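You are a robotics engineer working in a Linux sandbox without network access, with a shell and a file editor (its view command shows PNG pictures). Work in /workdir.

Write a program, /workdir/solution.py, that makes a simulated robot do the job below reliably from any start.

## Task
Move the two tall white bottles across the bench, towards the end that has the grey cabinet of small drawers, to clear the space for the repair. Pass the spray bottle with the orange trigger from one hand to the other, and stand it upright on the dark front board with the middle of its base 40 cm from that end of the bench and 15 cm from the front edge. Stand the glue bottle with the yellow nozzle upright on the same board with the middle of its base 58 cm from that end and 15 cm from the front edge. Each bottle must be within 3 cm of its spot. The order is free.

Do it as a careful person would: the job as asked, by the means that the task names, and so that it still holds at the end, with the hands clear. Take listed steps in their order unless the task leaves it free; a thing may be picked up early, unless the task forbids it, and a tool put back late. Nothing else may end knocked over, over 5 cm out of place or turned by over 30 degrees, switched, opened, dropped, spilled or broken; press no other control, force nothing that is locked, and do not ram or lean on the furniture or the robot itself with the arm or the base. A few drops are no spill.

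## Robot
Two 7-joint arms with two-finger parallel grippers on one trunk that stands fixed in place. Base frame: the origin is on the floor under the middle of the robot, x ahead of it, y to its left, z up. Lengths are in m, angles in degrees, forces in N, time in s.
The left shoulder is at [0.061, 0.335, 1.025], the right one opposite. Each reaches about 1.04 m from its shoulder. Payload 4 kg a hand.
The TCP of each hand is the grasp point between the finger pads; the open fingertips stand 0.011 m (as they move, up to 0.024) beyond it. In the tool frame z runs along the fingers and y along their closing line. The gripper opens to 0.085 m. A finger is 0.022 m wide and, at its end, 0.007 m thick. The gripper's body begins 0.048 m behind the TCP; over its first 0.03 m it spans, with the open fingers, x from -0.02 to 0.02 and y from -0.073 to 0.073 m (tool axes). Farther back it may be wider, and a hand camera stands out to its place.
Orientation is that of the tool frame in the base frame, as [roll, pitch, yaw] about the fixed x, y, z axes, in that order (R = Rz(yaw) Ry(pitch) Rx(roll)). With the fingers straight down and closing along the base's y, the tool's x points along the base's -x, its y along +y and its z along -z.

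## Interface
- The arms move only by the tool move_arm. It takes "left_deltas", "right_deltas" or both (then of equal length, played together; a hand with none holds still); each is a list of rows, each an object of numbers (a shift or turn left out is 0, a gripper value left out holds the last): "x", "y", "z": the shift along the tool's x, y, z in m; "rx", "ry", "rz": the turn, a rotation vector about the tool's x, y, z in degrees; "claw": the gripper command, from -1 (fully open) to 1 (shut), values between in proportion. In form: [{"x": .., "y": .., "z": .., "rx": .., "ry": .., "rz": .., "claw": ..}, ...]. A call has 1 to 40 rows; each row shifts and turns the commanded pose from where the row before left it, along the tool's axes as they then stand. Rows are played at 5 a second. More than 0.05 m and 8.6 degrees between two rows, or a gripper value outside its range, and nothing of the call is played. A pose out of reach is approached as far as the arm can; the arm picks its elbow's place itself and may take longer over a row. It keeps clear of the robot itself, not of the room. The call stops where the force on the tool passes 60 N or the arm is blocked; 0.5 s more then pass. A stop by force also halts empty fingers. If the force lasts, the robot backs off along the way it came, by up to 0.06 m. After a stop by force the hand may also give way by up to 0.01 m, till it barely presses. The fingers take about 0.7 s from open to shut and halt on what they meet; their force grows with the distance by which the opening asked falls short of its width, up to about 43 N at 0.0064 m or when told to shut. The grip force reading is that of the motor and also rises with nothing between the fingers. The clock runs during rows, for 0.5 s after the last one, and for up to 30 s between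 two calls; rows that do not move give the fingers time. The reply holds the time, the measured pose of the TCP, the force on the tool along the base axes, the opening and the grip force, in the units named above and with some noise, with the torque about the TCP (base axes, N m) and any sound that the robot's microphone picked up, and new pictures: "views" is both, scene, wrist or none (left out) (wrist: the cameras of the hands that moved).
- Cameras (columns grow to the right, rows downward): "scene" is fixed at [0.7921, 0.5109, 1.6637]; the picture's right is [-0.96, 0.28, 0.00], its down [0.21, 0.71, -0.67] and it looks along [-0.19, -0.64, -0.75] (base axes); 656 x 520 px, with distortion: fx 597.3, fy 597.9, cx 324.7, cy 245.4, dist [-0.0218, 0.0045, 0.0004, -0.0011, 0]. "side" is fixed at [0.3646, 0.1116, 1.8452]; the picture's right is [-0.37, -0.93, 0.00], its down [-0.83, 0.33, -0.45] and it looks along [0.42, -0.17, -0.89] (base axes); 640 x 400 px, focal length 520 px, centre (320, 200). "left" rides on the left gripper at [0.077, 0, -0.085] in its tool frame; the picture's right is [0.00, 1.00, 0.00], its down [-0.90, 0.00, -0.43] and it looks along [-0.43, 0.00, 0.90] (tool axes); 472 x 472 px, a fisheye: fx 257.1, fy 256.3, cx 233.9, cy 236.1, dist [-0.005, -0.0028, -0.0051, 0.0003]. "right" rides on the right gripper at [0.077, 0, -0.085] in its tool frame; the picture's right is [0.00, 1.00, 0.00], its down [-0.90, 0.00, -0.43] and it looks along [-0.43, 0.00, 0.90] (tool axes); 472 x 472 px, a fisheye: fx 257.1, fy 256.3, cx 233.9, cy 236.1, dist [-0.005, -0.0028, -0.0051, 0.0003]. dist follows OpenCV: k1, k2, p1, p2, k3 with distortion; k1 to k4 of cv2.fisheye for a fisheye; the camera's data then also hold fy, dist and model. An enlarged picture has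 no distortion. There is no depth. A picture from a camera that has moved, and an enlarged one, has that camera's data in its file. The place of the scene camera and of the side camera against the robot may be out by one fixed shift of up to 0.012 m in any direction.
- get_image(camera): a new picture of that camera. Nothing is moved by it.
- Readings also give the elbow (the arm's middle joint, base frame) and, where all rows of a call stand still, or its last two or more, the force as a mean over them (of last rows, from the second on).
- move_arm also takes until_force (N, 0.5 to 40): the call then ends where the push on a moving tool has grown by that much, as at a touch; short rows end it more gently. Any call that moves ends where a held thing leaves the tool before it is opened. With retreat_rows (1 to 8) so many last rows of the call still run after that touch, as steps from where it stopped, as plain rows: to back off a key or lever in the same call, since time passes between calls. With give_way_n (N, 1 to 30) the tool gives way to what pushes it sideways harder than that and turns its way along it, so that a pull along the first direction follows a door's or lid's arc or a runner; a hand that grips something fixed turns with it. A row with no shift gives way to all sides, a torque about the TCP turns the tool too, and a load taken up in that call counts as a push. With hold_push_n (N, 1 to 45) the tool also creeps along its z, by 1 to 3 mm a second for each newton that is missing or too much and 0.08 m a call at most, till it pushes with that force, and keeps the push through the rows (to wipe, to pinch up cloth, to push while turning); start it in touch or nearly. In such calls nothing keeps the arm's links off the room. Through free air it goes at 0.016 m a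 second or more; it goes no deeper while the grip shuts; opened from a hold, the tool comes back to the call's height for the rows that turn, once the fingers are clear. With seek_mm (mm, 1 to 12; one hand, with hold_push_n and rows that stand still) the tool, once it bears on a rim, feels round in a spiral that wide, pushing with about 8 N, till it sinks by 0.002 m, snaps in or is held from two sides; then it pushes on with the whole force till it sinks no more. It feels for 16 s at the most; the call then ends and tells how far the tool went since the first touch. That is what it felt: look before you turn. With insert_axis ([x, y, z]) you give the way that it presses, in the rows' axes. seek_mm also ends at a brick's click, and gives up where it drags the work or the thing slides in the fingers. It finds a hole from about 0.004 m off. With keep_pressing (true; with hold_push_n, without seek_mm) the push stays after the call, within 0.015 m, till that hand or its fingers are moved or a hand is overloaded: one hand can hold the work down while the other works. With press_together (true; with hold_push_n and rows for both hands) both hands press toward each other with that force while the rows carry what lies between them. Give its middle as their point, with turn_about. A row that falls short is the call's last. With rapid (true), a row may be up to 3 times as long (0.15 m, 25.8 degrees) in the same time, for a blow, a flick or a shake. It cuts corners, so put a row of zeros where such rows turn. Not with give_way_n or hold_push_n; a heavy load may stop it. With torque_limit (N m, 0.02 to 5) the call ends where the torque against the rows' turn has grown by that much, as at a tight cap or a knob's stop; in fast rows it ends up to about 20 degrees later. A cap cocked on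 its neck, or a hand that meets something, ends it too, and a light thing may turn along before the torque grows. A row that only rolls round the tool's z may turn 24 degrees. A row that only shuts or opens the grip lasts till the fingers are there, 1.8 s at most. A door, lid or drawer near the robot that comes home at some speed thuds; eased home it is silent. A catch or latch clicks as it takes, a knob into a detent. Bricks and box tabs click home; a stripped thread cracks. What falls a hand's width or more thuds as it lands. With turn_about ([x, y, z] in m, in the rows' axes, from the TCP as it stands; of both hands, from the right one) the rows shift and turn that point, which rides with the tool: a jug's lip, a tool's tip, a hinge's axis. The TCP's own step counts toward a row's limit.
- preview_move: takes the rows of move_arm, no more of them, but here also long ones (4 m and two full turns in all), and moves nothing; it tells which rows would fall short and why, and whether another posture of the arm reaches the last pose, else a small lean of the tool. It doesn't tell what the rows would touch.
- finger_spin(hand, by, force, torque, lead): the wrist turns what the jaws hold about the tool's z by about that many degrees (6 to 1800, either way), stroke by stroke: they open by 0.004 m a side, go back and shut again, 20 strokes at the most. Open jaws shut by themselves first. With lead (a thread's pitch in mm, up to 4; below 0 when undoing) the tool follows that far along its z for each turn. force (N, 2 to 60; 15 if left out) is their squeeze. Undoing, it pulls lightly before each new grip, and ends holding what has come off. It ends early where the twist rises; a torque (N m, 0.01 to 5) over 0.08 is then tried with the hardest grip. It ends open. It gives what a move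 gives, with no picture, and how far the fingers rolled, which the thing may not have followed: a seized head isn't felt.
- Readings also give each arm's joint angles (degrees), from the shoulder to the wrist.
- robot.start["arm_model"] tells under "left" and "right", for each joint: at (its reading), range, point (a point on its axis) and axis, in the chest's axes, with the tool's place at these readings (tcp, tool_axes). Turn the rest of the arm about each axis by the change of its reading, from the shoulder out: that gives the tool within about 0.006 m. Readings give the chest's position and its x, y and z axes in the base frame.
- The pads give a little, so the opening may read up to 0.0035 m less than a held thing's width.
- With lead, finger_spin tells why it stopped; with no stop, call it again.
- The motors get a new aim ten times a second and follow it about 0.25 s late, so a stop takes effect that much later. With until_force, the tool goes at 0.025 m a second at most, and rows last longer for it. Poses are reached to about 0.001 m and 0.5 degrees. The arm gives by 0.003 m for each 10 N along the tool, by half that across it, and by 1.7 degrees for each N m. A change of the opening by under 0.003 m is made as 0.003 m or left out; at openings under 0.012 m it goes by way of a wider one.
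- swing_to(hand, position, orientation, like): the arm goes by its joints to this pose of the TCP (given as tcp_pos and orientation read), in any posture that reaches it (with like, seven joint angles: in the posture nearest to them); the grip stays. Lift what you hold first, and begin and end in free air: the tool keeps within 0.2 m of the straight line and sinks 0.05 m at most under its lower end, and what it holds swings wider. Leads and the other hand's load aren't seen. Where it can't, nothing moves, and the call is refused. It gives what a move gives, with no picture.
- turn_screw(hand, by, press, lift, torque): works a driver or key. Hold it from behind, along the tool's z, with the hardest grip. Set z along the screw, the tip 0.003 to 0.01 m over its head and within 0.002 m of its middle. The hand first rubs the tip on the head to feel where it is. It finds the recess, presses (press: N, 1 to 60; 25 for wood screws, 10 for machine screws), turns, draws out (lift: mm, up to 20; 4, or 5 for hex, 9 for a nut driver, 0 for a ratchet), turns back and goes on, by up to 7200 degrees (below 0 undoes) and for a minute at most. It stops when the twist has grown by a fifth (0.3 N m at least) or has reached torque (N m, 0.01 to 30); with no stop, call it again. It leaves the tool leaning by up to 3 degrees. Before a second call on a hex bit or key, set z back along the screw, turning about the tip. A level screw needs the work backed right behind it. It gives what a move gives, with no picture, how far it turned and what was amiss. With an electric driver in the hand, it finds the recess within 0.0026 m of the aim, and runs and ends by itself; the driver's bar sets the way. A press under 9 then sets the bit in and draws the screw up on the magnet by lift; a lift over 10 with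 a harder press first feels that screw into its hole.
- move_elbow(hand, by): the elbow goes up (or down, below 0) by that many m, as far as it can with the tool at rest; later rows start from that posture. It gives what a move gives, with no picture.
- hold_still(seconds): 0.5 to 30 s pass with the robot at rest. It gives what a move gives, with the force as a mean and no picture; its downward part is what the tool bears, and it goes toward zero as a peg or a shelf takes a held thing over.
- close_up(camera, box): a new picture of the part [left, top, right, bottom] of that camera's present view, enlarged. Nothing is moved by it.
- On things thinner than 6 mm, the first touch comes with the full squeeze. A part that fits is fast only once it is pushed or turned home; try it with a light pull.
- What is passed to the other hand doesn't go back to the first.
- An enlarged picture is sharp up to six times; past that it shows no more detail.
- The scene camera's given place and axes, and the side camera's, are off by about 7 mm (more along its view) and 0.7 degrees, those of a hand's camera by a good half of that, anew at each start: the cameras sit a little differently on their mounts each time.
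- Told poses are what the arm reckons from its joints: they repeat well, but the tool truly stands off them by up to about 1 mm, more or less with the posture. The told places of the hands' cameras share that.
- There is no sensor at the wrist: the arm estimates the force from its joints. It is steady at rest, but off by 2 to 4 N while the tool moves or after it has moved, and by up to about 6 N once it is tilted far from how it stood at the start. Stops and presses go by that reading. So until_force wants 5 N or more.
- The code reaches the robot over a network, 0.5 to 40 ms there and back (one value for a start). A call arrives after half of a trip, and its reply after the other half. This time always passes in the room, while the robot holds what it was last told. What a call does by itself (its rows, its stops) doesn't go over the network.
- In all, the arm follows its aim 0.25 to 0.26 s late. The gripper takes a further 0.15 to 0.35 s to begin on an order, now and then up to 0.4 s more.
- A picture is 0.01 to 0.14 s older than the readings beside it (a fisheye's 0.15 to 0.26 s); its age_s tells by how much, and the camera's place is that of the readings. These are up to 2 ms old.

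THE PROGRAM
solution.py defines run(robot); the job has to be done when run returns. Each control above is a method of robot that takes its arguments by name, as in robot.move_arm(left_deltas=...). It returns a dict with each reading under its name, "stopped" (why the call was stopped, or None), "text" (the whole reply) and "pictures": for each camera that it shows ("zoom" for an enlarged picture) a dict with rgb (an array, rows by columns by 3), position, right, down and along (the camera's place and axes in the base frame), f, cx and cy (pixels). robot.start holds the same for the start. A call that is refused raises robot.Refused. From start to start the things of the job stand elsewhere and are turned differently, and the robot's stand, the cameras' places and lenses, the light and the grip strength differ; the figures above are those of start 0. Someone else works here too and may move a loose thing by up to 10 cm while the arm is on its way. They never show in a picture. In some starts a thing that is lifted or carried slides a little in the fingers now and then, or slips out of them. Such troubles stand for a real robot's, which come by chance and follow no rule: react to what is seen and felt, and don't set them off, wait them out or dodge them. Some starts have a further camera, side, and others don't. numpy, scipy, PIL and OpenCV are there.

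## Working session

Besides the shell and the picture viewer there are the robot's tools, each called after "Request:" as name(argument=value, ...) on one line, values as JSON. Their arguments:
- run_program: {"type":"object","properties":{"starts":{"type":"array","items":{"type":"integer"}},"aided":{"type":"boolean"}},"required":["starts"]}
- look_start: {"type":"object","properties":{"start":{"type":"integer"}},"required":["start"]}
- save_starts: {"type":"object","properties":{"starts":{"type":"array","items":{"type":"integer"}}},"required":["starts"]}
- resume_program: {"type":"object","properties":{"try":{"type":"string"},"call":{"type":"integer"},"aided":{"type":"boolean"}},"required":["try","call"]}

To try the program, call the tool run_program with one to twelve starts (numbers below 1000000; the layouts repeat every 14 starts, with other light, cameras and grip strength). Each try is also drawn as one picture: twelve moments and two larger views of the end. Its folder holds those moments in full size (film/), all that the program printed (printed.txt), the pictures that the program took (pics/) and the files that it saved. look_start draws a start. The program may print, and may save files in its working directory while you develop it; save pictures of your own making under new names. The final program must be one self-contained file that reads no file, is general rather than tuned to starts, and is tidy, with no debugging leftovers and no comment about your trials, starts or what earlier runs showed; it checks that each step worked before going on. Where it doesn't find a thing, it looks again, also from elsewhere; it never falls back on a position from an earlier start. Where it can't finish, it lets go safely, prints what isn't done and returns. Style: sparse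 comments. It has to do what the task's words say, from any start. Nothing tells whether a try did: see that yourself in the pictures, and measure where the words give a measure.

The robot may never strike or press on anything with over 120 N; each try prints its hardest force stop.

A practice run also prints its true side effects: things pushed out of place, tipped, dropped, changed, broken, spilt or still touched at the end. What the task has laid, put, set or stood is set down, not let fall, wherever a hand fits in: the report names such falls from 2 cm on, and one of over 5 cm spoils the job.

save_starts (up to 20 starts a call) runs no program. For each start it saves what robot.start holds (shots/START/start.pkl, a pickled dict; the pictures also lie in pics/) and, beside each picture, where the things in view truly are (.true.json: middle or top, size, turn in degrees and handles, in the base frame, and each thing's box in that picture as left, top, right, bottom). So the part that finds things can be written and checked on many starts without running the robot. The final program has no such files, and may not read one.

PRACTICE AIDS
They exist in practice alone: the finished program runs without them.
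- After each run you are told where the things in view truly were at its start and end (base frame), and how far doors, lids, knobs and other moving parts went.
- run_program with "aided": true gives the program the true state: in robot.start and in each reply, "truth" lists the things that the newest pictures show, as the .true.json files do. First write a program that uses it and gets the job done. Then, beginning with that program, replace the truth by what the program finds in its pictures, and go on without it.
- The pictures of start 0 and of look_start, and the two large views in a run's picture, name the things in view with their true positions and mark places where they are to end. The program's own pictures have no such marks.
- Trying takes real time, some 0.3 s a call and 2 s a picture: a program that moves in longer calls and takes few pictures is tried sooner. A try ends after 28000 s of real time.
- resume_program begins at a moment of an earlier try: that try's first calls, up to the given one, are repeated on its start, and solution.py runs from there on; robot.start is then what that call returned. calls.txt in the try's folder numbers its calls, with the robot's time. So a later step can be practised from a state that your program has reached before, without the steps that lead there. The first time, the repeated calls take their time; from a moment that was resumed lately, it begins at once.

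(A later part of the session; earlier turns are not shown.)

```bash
        seen &= self.frames(self.project(ends)).all(1)
        return ends[seen], outward[seen], paints[seen]

    def edges(self, pixels, normals, paints, offsets):
        """How much it looks as if each paint ends at these offsets (pixels) along its outward normal."""
        half = np.maximum(1.0, offsets[:, 1:2] - offsets[:, :1])
        inner, outer = (pixels[:, None] + normals[:, None] * (offsets + d)[..., None] for d in (-half, half))
        pale_in, pale_out = sample(self.pale, inner), sample(self.pale, outer)
        change = sample(self.rgb, inner) - sample(self.rgb, outer)
        strength = np.choose(paints[:, None], [
            (pale_in - pale_out) / (0.35 + 0.4 * pale_in),
            (change @ [1.2, 0.8, -2.0]) * sample(self.tinted, inner - normals[:, None]),
            abs(change).max(-1)])
        return np.tanh(2 * np.maximum(strength, 0)) * self.frames(outer)

    def match(self, ends, outward, paints, spread):
        """Matches model edges to picture edges within about spread (m).

        Gives for each: its pixel shift per metre of motion, the shift it asks for, a weight, its length and support.
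        """
        points = ends.mean(1)
        pixels = self.project(points)
        slope = np.stack([self.project(points + d) - pixels for d in 1e-7 * np.eye(3)], -1) / 1e-7
        along = np.einsum("nij,nj->ni", slope, ends[:, 1] - ends[:, 0])
        normals = unit(along[:, ::-1] * [1, -1])
        normals *= np.sign(np.einsum("ni,nij,nj->n", normals, slope, outward))[:, None]
        gain = np.einsum("ni,nij->nj", normals, slope)
        sigma = np.hypot(spread * np.linalg.norm(gain, axis=1), 1.0)
        steps = np.linspace(-2.5, 2.5, 31)
        strength = self.edges(pixels, normals, paints, sigma[:, None] * steps)
        belief = strength ** 3 * np.exp(-steps ** 2 / 2)
        miss = sigma * (belief @ steps) / (belief.sum(1) + 1e-9)
        length = np.linalg.norm(along, axis=1)
        weight = length * belief.max(1) / (belief.max(1) + 0.02) / sigma ** 2
        return gain, miss, weight, length, ramp((strength * np.exp(-steps ** 2 / 6)).max(1), 0.05, 0.3)

    def agreement(self, shape, T, solids):
        """How well the picture bears out the shape at this pose (0 to 1), and how many pixels of outline say so."""
        points, areas = apply(T, shape.centres[::3]), shape.areas[::3] @ T[:3, :3].T
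        paints, size = shape.paints[::3], np.maximum((unit(self.eye - points) * areas).sum(1), 0)
        shown = size.copy()
        shown[size > 0] *= self.sees((points + 0.001 * unit(areas))[size > 0], [(shape, T), *solids])
        outline = self.outline(shape, T, solids)
        if shown.sum() <= 0.3 * size.sum() or len(outline[0]) < 10:
            return 0.0, 0.0
        *_, length, support = self.match(*outline, 0.001)
        marks = [np.average(support, weights=length * np.where(outline[2] == LABEL, 0.2, 1))]
        for paint, image in ((WHITE, self.white), (TINTED, self.tinted)):
            own = paints == paint
            if shown[own].sum() > 0.2 * size[own].sum():
                marks.append(np.average(sample(image, self.project(points[own])), weights=shown[own]))
        return np.prod(marks), length.sum()


def find_camera_offset(views, hand):
    """How far a camera sits off its told place (tool axes), judged by its own fingers; None if they don't show."""
    slopes = np.array([np.dstack(np.gradient(np.sqrt(view.rgb.mean(2)))) for view in views])
    field = (slopes / np.hypot(np.linalg.norm(slopes, axis=-1, keepdims=True), 0.03)).mean(0)
    best = np.zeros(3)
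    for step, count, blur in ((0.002, 10, 2.0), (0.0007, 4, 1.0), (0.0002, 4, 0.7)):
        offsets = best + step * np.array(list(product(range(-count, count + 1), repeat=3)))
        ends = views[-1].project(apply(hand, finger_outline() - offsets[:, None, None]))
        found = sample(cv2.GaussianBlur(field, (0, 0), blur), ends.mean(2))
        score = (found * unit(ends[:, :, 1] - ends[:, :, 0]) * [1, -1]).sum(-1).mean(1)
        best = offsets[score.argmax()]
    return best if score.max() > 0.2 else None


def darkening(view, points, direction):
    """How much darker the picture gets across these points, as from the floor onto the board (-1 to 1)."""
    before, after = (view.project(points + d * direction) for d in (-0.003, 0.003))
    ratio = (sample(view.pale, before) + 0.04) / (sample(view.pale, after) + 0.04)
    return np.tanh(np.log(ratio)) * view.frames(before) * view.frames(after)


def find_corner(view):
    """The bench's frame: origin at its front left corner, x towards the back. None if no corner shows."""
    best, best_score = None, 0.12
    for yaw in range(-10, 11):
        frame = standing(view.eye, yaw)
        grid = apply(frame, np.mgrid[-0.3:0.35:0.003, -0.45:0.4:0.003, 0:1][..., 0].transpose(1, 2, 0))
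        front = cv2.blur(darkening(view, grid, frame[:3, 0]), (100, 1), anchor=(99, 0))
        end = cv2.blur(darkening(view, grid, -frame[:3, 1]), (1, 35), anchor=(0, 0))
        score = np.maximum(front, 0) * end
        if score.max() > best_score:
            best, best_score = standing(grid.reshape(-1, 3)[score.argmax()], yaw), score.max()
    return best


def align_with_edge(bench, view):
    """Turns the bench's frame so that its front edge also fits a picture taken farther along it."""
    middle = apply(inverse(bench), view.eye)[1]
    edge = np.outer(middle + np.linspace(-0.15, 0.15, 100), [0, 1, 0])
    frames = [bench @ pose(rotation=turn(yaw * UP)) for yaw in np.arange(-2.5, 2.5, 0.05)]
    scores = [darkening(view, apply(frame, edge), frame[:3, 0]).mean() for frame in frames]
    return frames[np.argmax(scores)] if max(scores) > 0.4 else bench


# How freely a bottle's pose may change in a fit: shifts (m) and turns (rad) about the base axes.
ON_BOARD = np.array([0.02, 0.02, 1e-6, 1e-6, 1e-6, 0.5])
IN_HAND = np.array([0.01, 0.01, 0.01, 0.08, 0.08, 0.15])
ROUGH, FINE = (8, 6, 4, 3), (2, 2, 1.5, 1, 1, 0.7)
PLAUSIBLE, CONVINCING = 0.4, 0.62


@dataclass
class Sighting:
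    pose: np.ndarray = None
    credit: float = 0.0
    distance: float = np.inf


def best_of(sightings):
    return max(sightings, key=lambda sighting: sighting.credit, default=Sighting())


@dataclass
class Search:
    """Looks for one shape in pictures taken at one time."""

    views: list
    shape: BottleShape
    solids: list

    def fit(self, T, freedom, spreads):
        """Pulls the outline onto the pictures' edges, looking for them within ever smaller spreads (mm)."""
        for spread in spreads:
            middle = apply(T, self.shape.middle)
            H, g = np.diag(20 / freedom ** 2), np.zeros(6)
            for view in self.views:
                ends, outward, paints = view.outline(self.shape, T, self.solids)
                if len(ends):
                    gain, miss, weight, *_ = view.match(ends, outward, paints, spread / 1000)
                    J = np.hstack([gain, np.cross(ends.mean(1) - middle, gain)])
                    H += J.T @ (J * weight[:, None])
                    g += J.T @ (miss * weight)
            step = 1.3 * np.linalg.solve(H, g)
            T = pose(middle + step[:3], turn(np.degrees(step[3:]))) @ pose(-middle) @ T
        marks, lengths = np.array([view.agreement(self.shape, T, self.solids) for view in self.views]).T
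        if not lengths.any():
            return Sighting(T)
        eye = self.views[lengths.argmax()].eye
        return Sighting(T, marks @ lengths / max(lengths.sum(), 100), np.linalg.norm(eye - apply(T, self.shape.middle)))

    def among(self, guesses, freedom):
        return self.fit(best_of(self.fit(T, freedom, ROUGH) for T in guesses).pose, freedom, FINE)

    def across(self, bench):
        """Tries the places on the bench where a tinted collar shows over a white body at the right heights."""
        grid = apply(bench, np.mgrid[0:0.42:0.005, -1.7:0:0.005, 0:1].reshape(3, -1).T)
        score = sum(sample(view.tinted, view.project(grid[:, None] + self.shape.tinted_at)).mean(1)
                    * sample(view.white, view.project(grid[:, None] + self.shape.white_at)).mean(1) ** 2
                    for view in self.views)
        found = []
        while score.max() > 0.15 and len(found) < 6 and best_of(found).credit < 0.7:
            place = grid[score.argmax()]
            score[np.linalg.norm(grid - place, axis=1) < 0.03] = 0
            found.append(self.among([standing(place, yaw) for yaw in range(0, self.shape.period, 30)], ON_BOARD))
        return best_of(found)


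# ---------------------------------------------------------------- arms and bottles

class Arm:
    def __init__(self, robot, readings, side, posture, over_edge, watch, lookouts, headings, parking):
        self.robot, self.readings, self.side = robot, readings, side
        self.posture, self.over_edge, self.watch, self.lookouts = posture, over_edge, watch, lookouts
        self.headings, self.parking = headings, parking
        self.shoulder = np.add(readings["chest position"], readings["arm_model"][side]["point"][1])
        self.camera_offset = np.zeros(3)
        self.engaged = False

    @property
    def pose(self):
        rotation = Rotation.from_euler("xyz", self.readings[f"{self.side}_orientation"], degrees=True)
        return pose(self.readings[f"{self.side}_tcp_pos"], rotation.as_matrix())

    @property
    def gap(self):
        return self.readings[f"{self.side}_finger_gap"]

    def call(self, control, **arguments):
        try:
            reply = getattr(self.robot, control)(**arguments)
        except self.robot.Refused as refusal:
            raise Trouble(f"{control} was refused: {refusal}") from refusal
        self.readings.update(reply)
        return reply

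    def rows(self, poses):
        steps = [[*apply(inverse(A), B[:3, 3]), *turn_between(A, B)] for A, B in zip([self.pose, *poses], poses)]
        return {f"{self.side}_deltas": [dict(zip(("x", "y", "z", "rx", "ry", "rz"), map(float, s))) for s in steps]}

    def reaches(self, poses):
        return "every row is in reach" in self.call("preview_move", **self.rows(poses))["text"].lower()

    def glide(self, target, speed, **limits):
        count = min(40, max(3, steps_between(self.pose, target, speed / 8, 4.5)))
        parts = (1 - np.cos(np.linspace(0, np.pi, count + 1)[1:])) / 2
        return self.call("move_arm", **self.rows([between(self.pose, target, p) for p in parts]), **limits)["stopped"]

    def move(self, target, speed=FAST):
        for T in divided([self.pose, target], 0.9, 160):
            stopped = self.glide(T, speed)
            if stopped or steps_between(self.pose, T, 0.012, 5) > 1:
                raise Trouble(f"the {self.side} hand did not arrive: {stopped or 'it fell short'}")

    def swing(self, target):
        angles = Rotation.from_matrix(target[:3, :3]).as_euler("xyz", degrees=True)
        self.call("swing_to", hand=self.side, position=target[:3, 3].tolist(), orientation=angles.tolist(),
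                  like=self.posture)

    def claw(self, command):
        self.call("move_arm", **{f"{self.side}_deltas": [{"claw": command}]})

    def open(self):
        for _ in range(3):
            if self.gap > 0.08:
                return
            self.claw(OPEN)
        raise Trouble(f"the {self.side} hand did not open")

    def withdraw(self):
        """Backs off a bottle, dipping first so as to pass under the spray head's tail."""
        self.glide(shifted(self.pose, -0.004 * UP), SLOW)
        self.engaged = False
        self.move(backed(self.pose, WITHDRAWAL), 2 * SLOW)

    def picture(self):
        return self.call("get_image", camera=self.side)["pictures"][self.side]

    def view(self, picture, solids=()):
        return View(picture, self.pose[:3, :3] @ self.camera_offset, solids)

    def distance(self, T, points):
        """From these points to the open hand, the wrist and the forearm, with the hand at T."""
        wrist = apply(T, -0.31 * UP)
        forearm = min(np.linalg.norm(points - wrist - along * unit(self.shoulder - wrist), axis=1).min() - radius
                      for along, radius in ((0, 0.06), (0.08, 0.07), (0.16, 0.09)))
        return min(forearm, HandShape(0.085).distance(apply(inverse(T), points)))


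@dataclass
class Grip:
    height: float
    pitch: float
    short: float  # of the bottle's axis
    gaps: tuple
    sides: tuple  # headings of the hand against the bottle's x
    slants: tuple  # what may be added to them, best first

    def hand(self, bottle_pose, heading):
        """The hand's pose on a bottle, heading being counted from the bottle's x."""
        yaw = bearing(bottle_pose[:, 0]) + heading
        return aimed(apply(bottle_pose, self.height * UP) - self.short * turn(yaw * UP)[:, 0], yaw, self.pitch)


# The neck is taken aslant, clear of trigger and tail, and with the fingers tilted up under the collar.
SPRAY_NECK = Grip(0.194, -4, 0.002, (0.025, 0.036), (140,), (0, 10, -8, 20, 30))
SPRAY_BODY = Grip(0.08, 15, 0.016, (0.05, 0.066), (0, 180), (0, 10, -10, 20, -20))
GLUE_BODY = Grip(0.065, 20, 0.003, (0.035, 0.056), (0, 180), (0, 10, -10, 20, -20, 30, -30, 40, -40))


@dataclass(eq=False)
class Bottle:
    name: str
    shape: BottleShape
    body_grip: Grip
    spot: tuple
    needs_pass: bool
    pose: np.ndarray = None
    seen: bool = False
    seen_from: float = np.inf
    holder: Arm = None
    grip: Grip = None
    in_hand: np.ndarray = None

    @property
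    def place(self):
        return self.pose[:3, 3]

    @property
    def yaw(self):
        return bearing(self.pose[:, 0])

    @property
    def lift(self):
        return self.place[2] - BENCH_Z

    def attach(self, arm, grip):
        self.holder, self.grip, self.in_hand = arm, grip, inverse(arm.pose) @ self.pose

    def locate(self, search, bench):
        found = Sighting()
        if self.pose is not None:
            found = search.fit(standing(self.place, self.yaw), ON_BOARD, ROUGH + FINE)
        out_of_sight = self.seen and found.distance == np.inf
        if found.credit < CONVINCING and not out_of_sight:
            found = best_of([found, search.across(bench)])
        self.seen = found.credit > PLAUSIBLE
        # A look from afar overrules a near one only where they differ by more than its own error.
        if self.seen and (found.distance < 1.3 * self.seen_from or apart(found.pose, self.pose) > found.distance / 25):
            self.pose, self.seen_from = found.pose, found.distance

    def follow(self, search):
        hand = self.holder.pose
        sunk = [shifted(self.pose, -part * self.lift * UP) for part in (0, 1)]
        found = search.among(sunk, IN_HAND)
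        if found.credit < CONVINCING:
            slid = [hand @ pose(by * UP, turn([0, angle, 0])) @ inverse(hand) @ T
                    for T in sunk for by, angle in ((0.02, 0), (-0.02, 0), (0, 15), (0, -15))]
            found = best_of([found, search.among(slid, IN_HAND)])
        self.seen, self.seen_from = found.credit > PLAUSIBLE, np.inf
        if self.seen:
            self.pose, self.in_hand = found.pose, inverse(hand) @ found.pose

    def check_hold(self):
        low, high = self.grip.gaps
        crept = apply(self.in_hand, self.grip.height * UP)[2] - self.grip.short
        if not (self.seen and low < self.holder.gap < high):
            raise Trouble(f"the {self.name} is no longer properly in the {self.holder.side} hand")
        if self.lift < 0.008 or tilt(self.pose) > 12 or crept > 0.011:
            raise Trouble(f"the {self.name} has slid in the {self.holder.side} hand")


# ---------------------------------------------------------------- the job

class Job:
    def __init__(self, robot):
        readings = dict(robot.start)
        self.left = Arm(robot, readings, "left", posture=[-30, 20, 0, 60, 0, 80, 20],
                        over_edge=aimed((0.6, 0.55, 1.22), 0, 70), watch=aimed((0.56, 0.42, 1.17), -45, 22),
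                        lookouts=[aimed((0.6, 0.1, 1.25), -35, 45), aimed((0.6, 0.35, 1.25), 0, 45)],
                        headings=(-85, 15), parking=(-55, -45, -30, -15))
        self.right = Arm(robot, readings, "right", posture=[-60, 45, -55, 110, 0, 25, 50],
                         over_edge=aimed((0.6, -0.45, 1.24), 10, 65), watch=aimed((0.56, -0.46, 1.2), 28, 22),
                         lookouts=[aimed((0.6, -0.15, 1.25), 20, 45), aimed((0.6, -0.5, 1.25), 0, 45)],
                         headings=(-15, 85), parking=(35, 50, 20))
        self.arms = (self.left, self.right)
        self.spray = Bottle("spray bottle", SPRAY_SHAPE, SPRAY_BODY, SPRAY_SPOT, needs_pass=True)
        self.glue = Bottle("glue bottle", GLUE_SHAPE, GLUE_BODY, GLUE_SPOT, needs_pass=False)
        self.bottles = (self.spray, self.glue)
        self.first_pictures = robot.start["pictures"]
        self.bench = None

    # ------------------------------------------------------------ looking

    def others(self, bottle):
        return [other for other in self.bottles if other is not bottle and other.pose is not None]

    def edge_views(self, arm):
        """Looks down past the bench's front edge from a few places, calibrating the camera against the floor."""
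        try:
            arm.swing(arm.over_edge)
        except Trouble:
            arm.move(arm.over_edge)
        pictures = [self.first_pictures[arm.side]]
        for shift in ((0, 0, 0), (-0.06, -0.1, 0.04), (0.03, 0.1, 0)):
            if any(shift):
                arm.glide(shifted(arm.over_edge, shift), FAST)
            pictures.append(arm.picture())
            offset = find_camera_offset([View(picture) for picture in pictures], arm.pose)
            if offset is not None:
                arm.camera_offset = offset
                yield arm.view(pictures[-1])
        raise Trouble(f"the {arm.side} camera did not make out its fingers and the bench's edge")

    def find_bench(self):
        for arm in self.arms:
            arm.open()
            arm.glide(shifted(arm.pose, (arm.over_edge - arm.pose)[2, 3] * UP), FAST)
        corner = next(corner for corner in map(find_corner, self.edge_views(self.left)) if corner is not None)
        self.bench = align_with_edge(corner, next(self.edge_views(self.right)))

    def observe(self):
        hands = [(HandShape(arm.gap), arm.pose) for arm in self.arms]
        views = [arm.view(arm.picture(), hands) for arm in self.arms]
        for bottle in sorted(self.bottles, key=lambda bottle: bottle.holder is None):
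            search = Search(views, bottle.shape, [(b.shape, b.pose) for b in self.others(bottle) if b.seen])
            if bottle.holder:
                bottle.pose = bottle.holder.pose @ bottle.in_hand
                bottle.follow(search)
            else:
                bottle.locate(search, self.bench)

    def survey(self):
        """Takes the hands clear and finds both bottles, from further places if need be."""
        for places in zip(*([arm.watch, *arm.lookouts] for arm in self.arms)):
            for arm, place in zip(self.arms, places):
                self.travel(arm, place)
            self.observe()
            if all(bottle.seen for bottle in self.bottles):
                return

    def is_done(self, bottle):
        return (bottle.seen and not bottle.holder and not bottle.needs_pass
                and np.linalg.norm(bottle.place - apply(self.bench, bottle.spot)) < SPOT_TOLERANCE)

    # ------------------------------------------------------------ planning

    def clearance(self, arm, poses, bottle=None, in_hand=None):
        """The least room at these hand poses to all bottles but the given one, which is carried if in_hand is given."""
        room = np.inf
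        for other, T in product(self.others(bottle), poses):
            points = apply(other.pose, other.shape.cloud)
            room = min(room, arm.distance(T, points))
            if in_hand is not None:
                room = min(room, bottle.shape.distance(apply(inverse(T @ in_hand), points)))
        return room

    def route(self, arm, bottle, in_hand, start, end):
        """Hand poses that carry a bottle low over the free part of the board, round the other one; or None."""
        first, last, *rest = (apply(inverse(self.bench), T[:3, 3])
                              for T in (start @ in_hand, end @ in_hand, *(b.pose for b in self.others(bottle))))
        stretches = [[first[1]]]
        for _, along, _ in rest:
            before, after = along + np.sign(last[1] - first[1]) * np.array([-0.13, 0.13])
            stretches += [[after], [first[1], after], [before, after]]
        best, best_score = None, -np.inf
        for depth, stretch in [(FREE_DEPTH, []), *product(np.arange(0.18, 0.025, -0.01), stretches)]:
            if first[0] > FREE_DEPTH and (not stretch or abs(stretch[0] - first[1]) > 0.05):
                continue
            corners = [shifted(start, self.bench[:3, :2] @ ((depth, along) - first[:2])) for along in stretch]
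            way = [start, *corners, end]
            cost = 0.01 * sum(map(apart, way, way[1:])) + 1e-4 * len(way)
            room = min(0.03, depth - 0.01)
            if room - cost > best_score:
                room = min(room, self.clearance(arm, divided(way), bottle, in_hand))
                if room > 0.012 and room - cost > best_score:
                    best, best_score = way, room - cost
        return best

    def grasps(self, bottle, grip, arms):
        """The hands and headings with which the standing bottle can be taken, best first."""
        for least, slant, side, arm in product((0.03, 0.015), grip.slants, grip.sides, arms):
            hand = grip.hand(bottle.pose, side + slant)
            way = [backed(hand, STAND_OFFS[0]), hand]
            if (arm.headings[0] <= bearing(hand[:, 2]) <= arm.headings[1]
                    and self.clearance(arm, [way[0], *divided(way)], bottle) > least
                    and arm.reaches([*way, shifted(hand, (0.015, 0, CARRY_LIFT))])):
                yield arm, side + slant

    def way_to_spot(self, arm, bottle, in_hand, start):
        for least, heading in product((0.03, 0.015), arm.parking):
            turned = pose(rotation=turn((heading - bearing(start[:, 2])) * UP)) @ start
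            end = shifted(turned, (apply(self.bench, bottle.spot) - (turned @ in_hand)[:3, 3]) * [1, 1, 0])
            away = backed(end, WITHDRAWAL)
            if self.clearance(arm, [away, *divided([away, end])], bottle) > least:
                way = self.route(arm, bottle, in_hand, start, end)
                if way and arm.reaches([*way, shifted(end, -CARRY_LIFT * UP), away]):
                    return way
        return None

    def way_to_meeting(self, arm, bottle, in_hand, start):
        """A way to a place over the board, between the arms, where the left hand can take the bottle's body."""
        for across, depth, heading in product((0.1, 0.15, 0.2, 0.25, 0.3, 0.35), (0.13, 0.1, 0.07), (72, 64, 80)):
            along = apply(inverse(self.bench), (start[0, 3], across, 0))[1]
            end = aimed(apply(self.bench, (depth, along, start[2, 3] - BENCH_Z)), heading, SPRAY_NECK.pitch)
            away = backed(end, WITHDRAWAL)
            if min(self.clearance(arm, divided([end, away]), bottle), self.clearance(arm, [end], bottle, in_hand) / 2) > 0.025:
                way = self.route(arm, bottle, in_hand, start, end)
                if way and arm.reaches([*way, away]) and self.taking_heading(end @ in_hand) is not None:
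                    return way
        return None

    def taking_heading(self, spray_pose):
        for slant in SPRAY_BODY.slants:
            hand = SPRAY_BODY.hand(spray_pose, slant)
            way = [backed(hand, STAND_OFFS[0]), hand]
            if (bearing(hand[:, 2]) > self.left.headings[0]
                    and self.clearance(self.left, divided(way), self.spray) > 0.025 and self.left.reaches(way)):
                return slant
        return None

    # ------------------------------------------------------------ moving

    def travel(self, arm, target):
        """Takes an empty hand to the target, over the bottles if they are in its way."""
        start = arm.pose
        if steps_between(start, target, 0.003, 1) == 1:
            return
        over_start, over_target = (shifted(T, max(0, BENCH_Z + 0.37 - T[2, 3]) * UP) for T in (start, target))
        ways = [[start, *stops, target] for stops in ([], [over_start], [over_target], [over_start, over_target])]
        enough = min(0.04, self.clearance(arm, [start, target]) - 0.003)
        rooms = [min(enough, self.clearance(arm, divided(way))) for way in ways]
        for room, way in sorted(zip(rooms, ways), key=lambda option: -option[0]):
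            if room >= min(enough, 0.012) and arm.reaches(way[1:]):
                for T in way[1:]:
                    arm.move(T)
                return
        raise NoWay(f"the {arm.side} hand has no clear way")

    def close_on(self, arm, bottle, grip, heading):
        """Comes up to the bottle in stages, looking again after each, and shuts the fingers on it."""
        hand = grip.hand(bottle.pose, heading)
        self.travel(arm, backed(hand, STAND_OFFS[0]))
        for stand_off in STAND_OFFS:
            if stand_off < STAND_OFFS[0]:
                arm.engaged = True
                arm.move(backed(hand, stand_off), 2 * SLOW)
            self.observe()
            aim, hand = hand, grip.hand(bottle.pose, heading)
            if not bottle.seen or steps_between(aim, hand, 0.012 + stand_off / 10, 20) > 1:
                raise Trouble(f"the {bottle.name} is not where the {arm.side} hand was going")
            if self.clearance(arm, divided([arm.pose, hand]), bottle) < 0.008:
                raise Trouble(f"the way to the {bottle.name} is no longer clear")
            if bottle.holder:
                bottle.check_hold()
            if apart(aim, hand) > 0.003 + stand_off / 20:
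                arm.move(backed(hand, stand_off), SLOW)
        arm.claw(SHUT)
        if not grip.gaps[0] < arm.gap < grip.gaps[1]:
            raise Trouble(f"the {arm.side} hand did not get hold of the {bottle.name}")

    def pick_up(self, bottle, grip, arms, plan):
        for arm, heading in self.grasps(bottle, grip, arms):
            hand = grip.hand(bottle.pose, heading)
            if plan(arm, bottle, inverse(hand) @ bottle.pose, shifted(hand, CARRY_LIFT * UP)):
                break
        else:
            raise NoWay(f"there is no clear way to move the {bottle.name}")
        self.close_on(arm, bottle, grip, heading)
        bottle.attach(arm, grip)
        arm.move(shifted(arm.pose, CARRY_LIFT * UP), SLOW)
        self.observe()
        bottle.check_hold()

    def carry(self, bottle, plan):
        """Goes in short legs and checks the hold and the way ahead after each."""
        arm = bottle.holder
        way = plan(arm, bottle, bottle.in_hand, arm.pose)
        if not way:
            raise NoWay(f"there is no clear way to carry the {bottle.name}")
        for T in divided(way, 0.06, 20):
            if self.clearance(arm, divided([arm.pose, T]), bottle, bottle.in_hand) < 0.006:
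                raise Trouble(f"the way of the {bottle.name} is no longer clear")
            arm.move(T, SLOW)
            self.observe()
            bottle.check_hold()

    def pass_over(self):
        self.close_on(self.left, self.spray, SPRAY_BODY, self.taking_heading(self.spray.pose) or 0)
        self.spray.attach(self.left, SPRAY_BODY)
        self.right.open()
        self.observe()
        self.spray.needs_pass = not (self.spray.seen and self.spray.lift > 0.005)
        self.right.withdraw()
        self.observe()
        self.spray.check_hold()

    def set_down(self, bottle, place):
        """Rights the bottle, lowers it till the board bears it, lets go and backs off."""
        arm = bottle.holder
        righted = between(bottle.pose, standing(place, bottle.yaw), 8 / max(8, tilt(bottle.pose)))
        down = pose((*place[:2], BENCH_Z), righted[:3, :3]) @ inverse(bottle.in_hand)
        arm.glide(shifted(down, np.clip(bottle.lift, 0.003, 0.01) * UP), SLOW / 2)
        drop = (arm.pose - down)[2, 3]
        for _ in range(3):
            arm.glide(shifted(arm.pose, -np.clip(drop + 0.004, 0, 0.02) * UP), CREEP, until_force=9)
            self.observe()
            drop = bottle.lift
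            if drop < 0.004:
                break
        arm.open()
        bottle.holder = None
        arm.withdraw()

    def let_go(self):
        """Frees both hands, standing a bottle that is still held on the board below it."""
        for bottle in self.bottles:
            if bottle.holder and bottle.holder.gap < 0.004:
                bottle.holder = None
        for arm in self.arms:
            if all(bottle.holder is not arm for bottle in self.bottles):
                if arm.gap >= 0.004:
                    arm.open()
                if arm.engaged:
                    arm.withdraw()
                arm.open()
        self.observe()
        for bottle in self.bottles:
            if bottle.holder:
                self.set_down(bottle, bottle.place)

    def bring(self, bottle):
        if bottle.needs_pass:
            self.pick_up(bottle, SPRAY_NECK, [self.right], self.way_to_meeting)
            self.carry(bottle, self.way_to_meeting)
            self.pass_over()
        else:
            arms = [self.left] if bottle is self.spray else [self.right, self.left]
            self.pick_up(bottle, bottle.body_grip, arms, self.way_to_spot)
        self.carry(bottle, self.way_to_spot)
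        self.set_down(bottle, apply(self.bench, bottle.spot))
        self.observe()

    def work(self):
        self.find_bench()
        self.survey()
        blocked = []
        for _ in range(16):
            to_do = [b for b in self.bottles if b.seen and b not in blocked and not self.is_done(b)]
            if not to_do:
                return
            try:
                self.bring(to_do[0])
                blocked.clear()
            except Trouble as trouble:
                print(f"Setback: {trouble}.")
                if isinstance(trouble, NoWay):
                    blocked.append(to_do[0])
                self.let_go()
            self.survey()


def run(robot):
    job = Job(robot)
    try:
        job.work()
    except Trouble as trouble:
        print(f"Stopping: {trouble}.")
    for bottle in job.bottles:
        if job.is_done(bottle):
            print(f"Done: the {bottle.name} stands on its spot.")
        else:
            unpassed = " and has not been passed from hand to hand" if bottle.needs_pass else ""
            print(f"Not done: the {bottle.name} is not seen standing on its spot{unpassed}.")
E
cat > wrap.py <<'E'


# ================= dev wrapper
import contextlib, traceback, pickle, time
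np.set_printoptions(precision=3, suppress=True, linewidth=200)
_S = []; _TR = {}
_call = Arm.call
def _c(self, control, **a):
    rep = _call(self, control, **a)
    for t in rep.get('truth') or []: _TR[t['name']] = t
    r = self.readings; h = self.side
    if control in ('move_arm', 'swing_to'):
        T = self.pose
        print(f"{r['t']:.1f} {h[0].upper()} {control[:5]}", T[:3, 3], round(bearing(T[:, 2])), round(-np.degrees(np.arcsin(T[2, 2]))), 'F', r[h + '_contact_force'], 'gap', self.gap, r[h+'_gripper_force'], np.round(r[h + '_joint angles']).astype(int), rep.get('stopped') or '')
    if control == 'preview_move' and 'every row' not in rep['text']: print('   preview', h, rep['text'][:150].replace('\n', ' '))
    if control == 'get_image':
        p = dict(rep['pictures'][h]); p['rgb'] = cv2.imencode('.jpg', p['rgb'], [1, 96])[1]
        _S.append(dict(p, cam=h, off=self.camera_offset, hand=self.pose, gap=self.gap, truth=rep.get('truth'), t=r['t']))
    return rep
Arm.call = _c
_last = {}
_fit = Search.fit
def _f(self, T, fr, sp):
    s = _fit(self, T, fr, sp)
    if sp[-1] < 1: _last.setdefault(id(self.shape), []).append(round(float(s.credit), 2))
    return s
Search.fit = _f
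_obs = Job.observe
def _o(self, *a, **k):
    _last.clear(); [_TR.pop(b.name, 0) for b in self.bottles]; t0 = time.process_time(); _obs(self, *a, **k)
    _S[-1]['est'] = [b.pose for b in self.bottles]; _S[-1]['bench'] = self.bench
    for b in self.bottles:
        t = _TR.get(b.name); s = f"      OBS{len(_S)} {b.name[:4]} {'seen' if b.seen else 'UNSEEN'} {b.holder.side if b.holder else '-'} {_last.get(id(b.shape))}"
        if b.pose is not None:
            s += f" {b.place} yaw {b.yaw:.0f} tilt {tilt(b.pose):.1f}"
            if b.holder: s += f" rel {apply(b.in_hand, b.grip.height*UP)}"
            if t: s += f" ERR {((apply(b.pose, b.shape.middle) - t['centre']) * 1000).round(0)} {(b.yaw - t['yaw'] + 90) % 180 - 90:.0f} ttilt {t['tilt']} foot {t['foot_top_z'][0]}"
        print(s, f"{time.process_time()-t0:.1f}s")
Job.observe = _o
def _trace(name):
    f = getattr(Job, name)
    def g(self, *a, **k):
        print('>>', name, *[getattr(x, 'name', None) or getattr(x, 'side', None) or (x if np.isscalar(x) else '') for x in a])
        out = f(self, *a, **k)
        if name == 'find_bench':
            t = _TR.get('bench front board')
            print('BENCH', self.bench[:3, 3], round(bearing(self.bench[:, 0]), 2), t and np.add(t['top'], [-.14, 1.02, 0]), [x.camera_offset * 1000 for x in self.arms])
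        return out
    setattr(Job, name, g)
for _n in ('find_bench', 'survey', 'pick_up', 'close_on', 'carry', 'pass_over', 'set_down', 'let_go'): _trace(_n)
_run = run
def run(robot):
    with open('log.txt', 'w') as f, contextlib.redirect_stdout(f):
        try: _run(robot)
        except Exception: print('CRASH'); traceback.print_exc(file=f)
    pickle.dump(_S, open('shots.pkl', 'wb'))
    print(' | '.join(l.strip() for l in open('log.txt') if l.startswith(('Setback', 'Stopping', 'Not done', 'CRASH'))))
E
cat final.py wrap.py > ../solution.py
cat > t_corner.py <<'E'
from ds import *
import final as M
for r in RUNS:
    p=load(r)[0]; t0=time.time(); B=M.find_corner(view_of(M,r,p)); t=truth(p,'bench front board')
    print(r,(B[:3,3]-np.add(t['top'],[-.14,1.02,0]))*1000,round(M.bearing(B[:,0])),round(time.time()-t0,1))
E
python t_corner.py
```

```text
009_start10 [-4.79 -5.4   0.  ] 1 0.4
009_start11 [ 1.81 -3.29  0.  ] 0 0.4
009_start12 [0.35 0.38 0.  ] 1 0.4
009_start13 [-1.08  0.9   0.  ] 0 0.4
009_start2 [2.75 1.69 0.  ] 0 0.4
009_start3 [ 3.5  -1.48  0.  ] 0 0.4
009_start4 [ 1.48 -1.7   0.  ] 0 0.4
009_start5 [4.55 0.19 0.  ] 0 0.4
009_start7 [ 0.27 -2.4   0.  ] 1 0.4
010_start1 [ 2.63 -4.5   0.  ] 0 0.4
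010_start11 [ 2.02 -4.1   0.  ] 0 0.4
010_start14 [ 2.29 -0.42  0.  ] 0 0.4
010_start15 [ 5.65 -0.69  0.  ] -1 0.4
010_start16 [ 1.95 -2.31  0.  ] 1 0.4
010_start17 [ 1.31 -1.33  0.  ] -1 0.4
010_start8 [-2.28 -0.39  0.  ] 0 0.4
010_start9 [ 0.95 -2.61  0.  ] 0 0.4
```

Request:
run_program(starts=[2,4,7,13], aided=true)

```text
start 2: the program ran to its end; ended at 221 s after 208 calls; force stops 0; side effects: none; picture: runs/011_start2/film.png
truly, at the start (base frame, m): spray bottle middle [0.853, -0.274, 0.985], turned -90.0 degrees; bench front board top [0.78, -0.34, 0.85], turned -90.0 degrees; glue bottle middle [0.88, -0.159, 0.937], turned 121.0 degrees; spray bottle trigger middle [0.853, -0.238, 1.075], turned to -0.0 degrees (shut 0.0, open 20.0)
truly, at the end (base frame, m): spray bottle middle [0.789, 0.284, 0.985], turned -55.0 degrees; bench front board top [0.78, -0.34, 0.85], turned -90.0 degrees; glue bottle middle [0.787, 0.103, 0.937], turned 142.0 degrees; spray bottle trigger middle [0.767, 0.314, 1.075], turned to -0.0 degrees (shut 0.0, open 20.0)
truly, parts that move: spray bottle trigger turns from 0 (shut) to 20 (open) degrees: -0 at the start, -0 to -0 on the way, -0 at the end; left stick yoke turns from -28 (shut) to 28 (open) degrees: 0.4 at the start, 0.4 to 0.4 on the way, 0.4 at the end; right stick yoke turns from -28 (shut) to 28 (open) degrees: 0.4 at the start, 0.4 to 0.4 on the way, 0.4 at the end; left control stick turns from 0 (shut) to 28 (open) degrees: 0 at the start, 0 to 0 on the way, 0 at the end; yellow toggle switch turns from -14 (shut) to 14 (open) degrees: 14 at the start, 14 to 14 on the way, 14 at the end; right control stick turns from 0 (shut) to 28 (open) degrees: 0 at the start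, 0 to 0 on the way, 0 at the end; aerial tip slides from 0 (shut) to 145 (open) mm: -0 at the start, -0 to -0 on the way, -0 at the end; red toggle switch turns from -14 (shut) to 14 (open) degrees: 14 at the start, 14 to 14 on the way, 14 at the end
Setback: the left hand did not arrive: it fell short. | Setback: the left hand did not arrive: it fell short.

start 4: the program ran to its end; ended at 189 s after 153 calls; force stops 0; side effects: none; picture: runs/011_start4/film.png
truly, at the start (base frame, m): spray bottle middle [0.733, -0.34, 0.985], turned -90.0 degrees; bench front board top [0.73, -0.34, 0.85], turned -90.0 degrees; glue bottle middle [0.696, -0.097, 0.937], turned -137.0 degrees
truly, at the end (base frame, m): spray bottle middle [0.744, 0.281, 0.985], turned -54.0 degrees; bench front board top [0.73, -0.34, 0.85], turned -90.0 degrees; glue bottle middle [0.741, 0.098, 0.937], turned -144.0 degrees; spray bottle trigger middle [0.723, 0.31, 1.075], turned to -0.0 degrees (shut 0.0, open 20.0)
truly, parts that move: spray bottle trigger turns from 0 (shut) to 20 (open) degrees: -0 at the start, -0 to -0 on the way, -0 at the end; left stick yoke turns from -28 (shut) to 28 (open) degrees: 0.4 at the start, 0.4 to 0.4 on the way, 0.4 at the end; left control stick turns from 0 (shut) to 28 (open) degrees: 0 at the start, 0 to 0 on the way, 0 at the end; right stick yoke turns from -28 (shut) to 28 (open) degrees: 0.4 at the start, 0.4 to 0.4 on the way, 0.4 at the end; right control stick turns from 0 (shut) to 28 (open) degrees: 0 at the start, 0 to 0 on the way, 0 at the end; red toggle switch turns from -14 (shut) to 14 (open) degrees: 14 at the start, 14 to 14 on the way, 14 at the end; yellow toggle switch turns from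 -14 (shut) to 14 (open) degrees: 14 at the start, 14 to 14 on the way, 14 at the end

start 7: the program ran to its end; ended at 199 s after 182 calls; force stops 0; side effects: none; picture: runs/011_start7/film.png
truly, at the start (base frame, m): spray bottle middle [0.786, -0.453, 0.985], turned -90.0 degrees; bench front board top [0.73, -0.39, 0.85], turned -90.0 degrees; glue bottle middle [0.765, -0.175, 0.937], turned -86.0 degrees
truly, at the end (base frame, m): spray bottle middle [0.738, 0.23, 0.985], turned -56.0 degrees; bench front board top [0.73, -0.39, 0.85], turned -90.0 degrees; glue bottle middle [0.737, 0.047, 0.937], turned -146.0 degrees; spray bottle trigger middle [0.718, 0.261, 1.075], turned to -0.0 degrees (shut 0.0, open 20.0)
truly, parts that move: spray bottle trigger turns from 0 (shut) to 20 (open) degrees: -0 at the start, -0 to -0 on the way, -0 at the end; left stick yoke turns from -28 (shut) to 28 (open) degrees: 0.4 at the start, 0.4 to 0.4 on the way, 0.4 at the end; right stick yoke turns from -28 (shut) to 28 (open) degrees: 0.4 at the start, 0.4 to 0.4 on the way, 0.4 at the end; right control stick turns from 0 (shut) to 28 (open) degrees: 0 at the start, 0 to 0 on the way, 0 at the end; left control stick turns from 0 (shut) to 28 (open) degrees: 0 at the start, 0 to 0 on the way, 0 at the end; yellow toggle switch turns from -14 (shut) to 14 (open) degrees: 14 at the start, 14 to 14 on the way, 14 at the end; aerial tip slides from 0 (shut) to 145 (open) mm: -0 at the start, -0 to -0 on the way, -0 at the end; red toggle switch turns from -14 (shut) to 14 (open) degrees: 14 at the start, 14 to 14 on the way, 14 at the end
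Setback: the glue bottle has slid in the right hand.

start 13: the program ran to its end; ended at 290 s after 285 calls; force stops 0; side effects: none; picture: runs/011_start13/film.png
truly, at the start (base frame, m): spray bottle middle [0.713, -0.306, 0.985], turned -90.0 degrees; bench front board top [0.68, -0.29, 0.85], turned -90.0 degrees; glue bottle middle [0.679, -0.039, 0.937], turned -26.0 degrees
truly, at the end (base frame, m): spray bottle middle [0.688, 0.331, 0.985], turned -56.0 degrees; bench front board top [0.68, -0.29, 0.85], turned -90.0 degrees; glue bottle middle [0.69, 0.151, 0.937], turned -28.0 degrees; spray bottle trigger middle [0.668, 0.362, 1.075], turned to -0.0 degrees (shut 0.0, open 20.0); pliers middle [0.882, 0.402, 0.858], turned 10.0 degrees
truly, parts that move: spray bottle trigger turns from 0 (shut) to 20 (open) degrees: -0 at the start, -0 to -0 on the way, -0 at the end; left stick yoke turns from -28 (shut) to 28 (open) degrees: 0.4 at the start, 0.4 to 0.4 on the way, 0.4 at the end; left control stick turns from 0 (shut) to 28 (open) degrees: 0 at the start, 0 to 0 on the way, 0 at the end; right stick yoke turns from -28 (shut) to 28 (open) degrees: 0.4 at the start, 0.4 to 0.4 on the way, 0.4 at the end; right control stick turns from 0 (shut) to 28 (open) degrees: 0 at the start, 0 to 0 on the way, 0 at the end; red toggle switch turns from -14 (shut) to 14 (open) degrees: 14 at the start, 14 to 14 on the way, 14 at the end; yellow toggle switch turns from -14 (shut) to 14 (open) degrees: 14 at the start, 14 to 14 on the way, 14 at the end
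Setback: the spray bottle has slid in the left hand. | Setback: the spray bottle has slid in the left hand. | Setback: the spray bottle has slid in the left hand. | Setback: the glue bottle has slid in the left hand.
```

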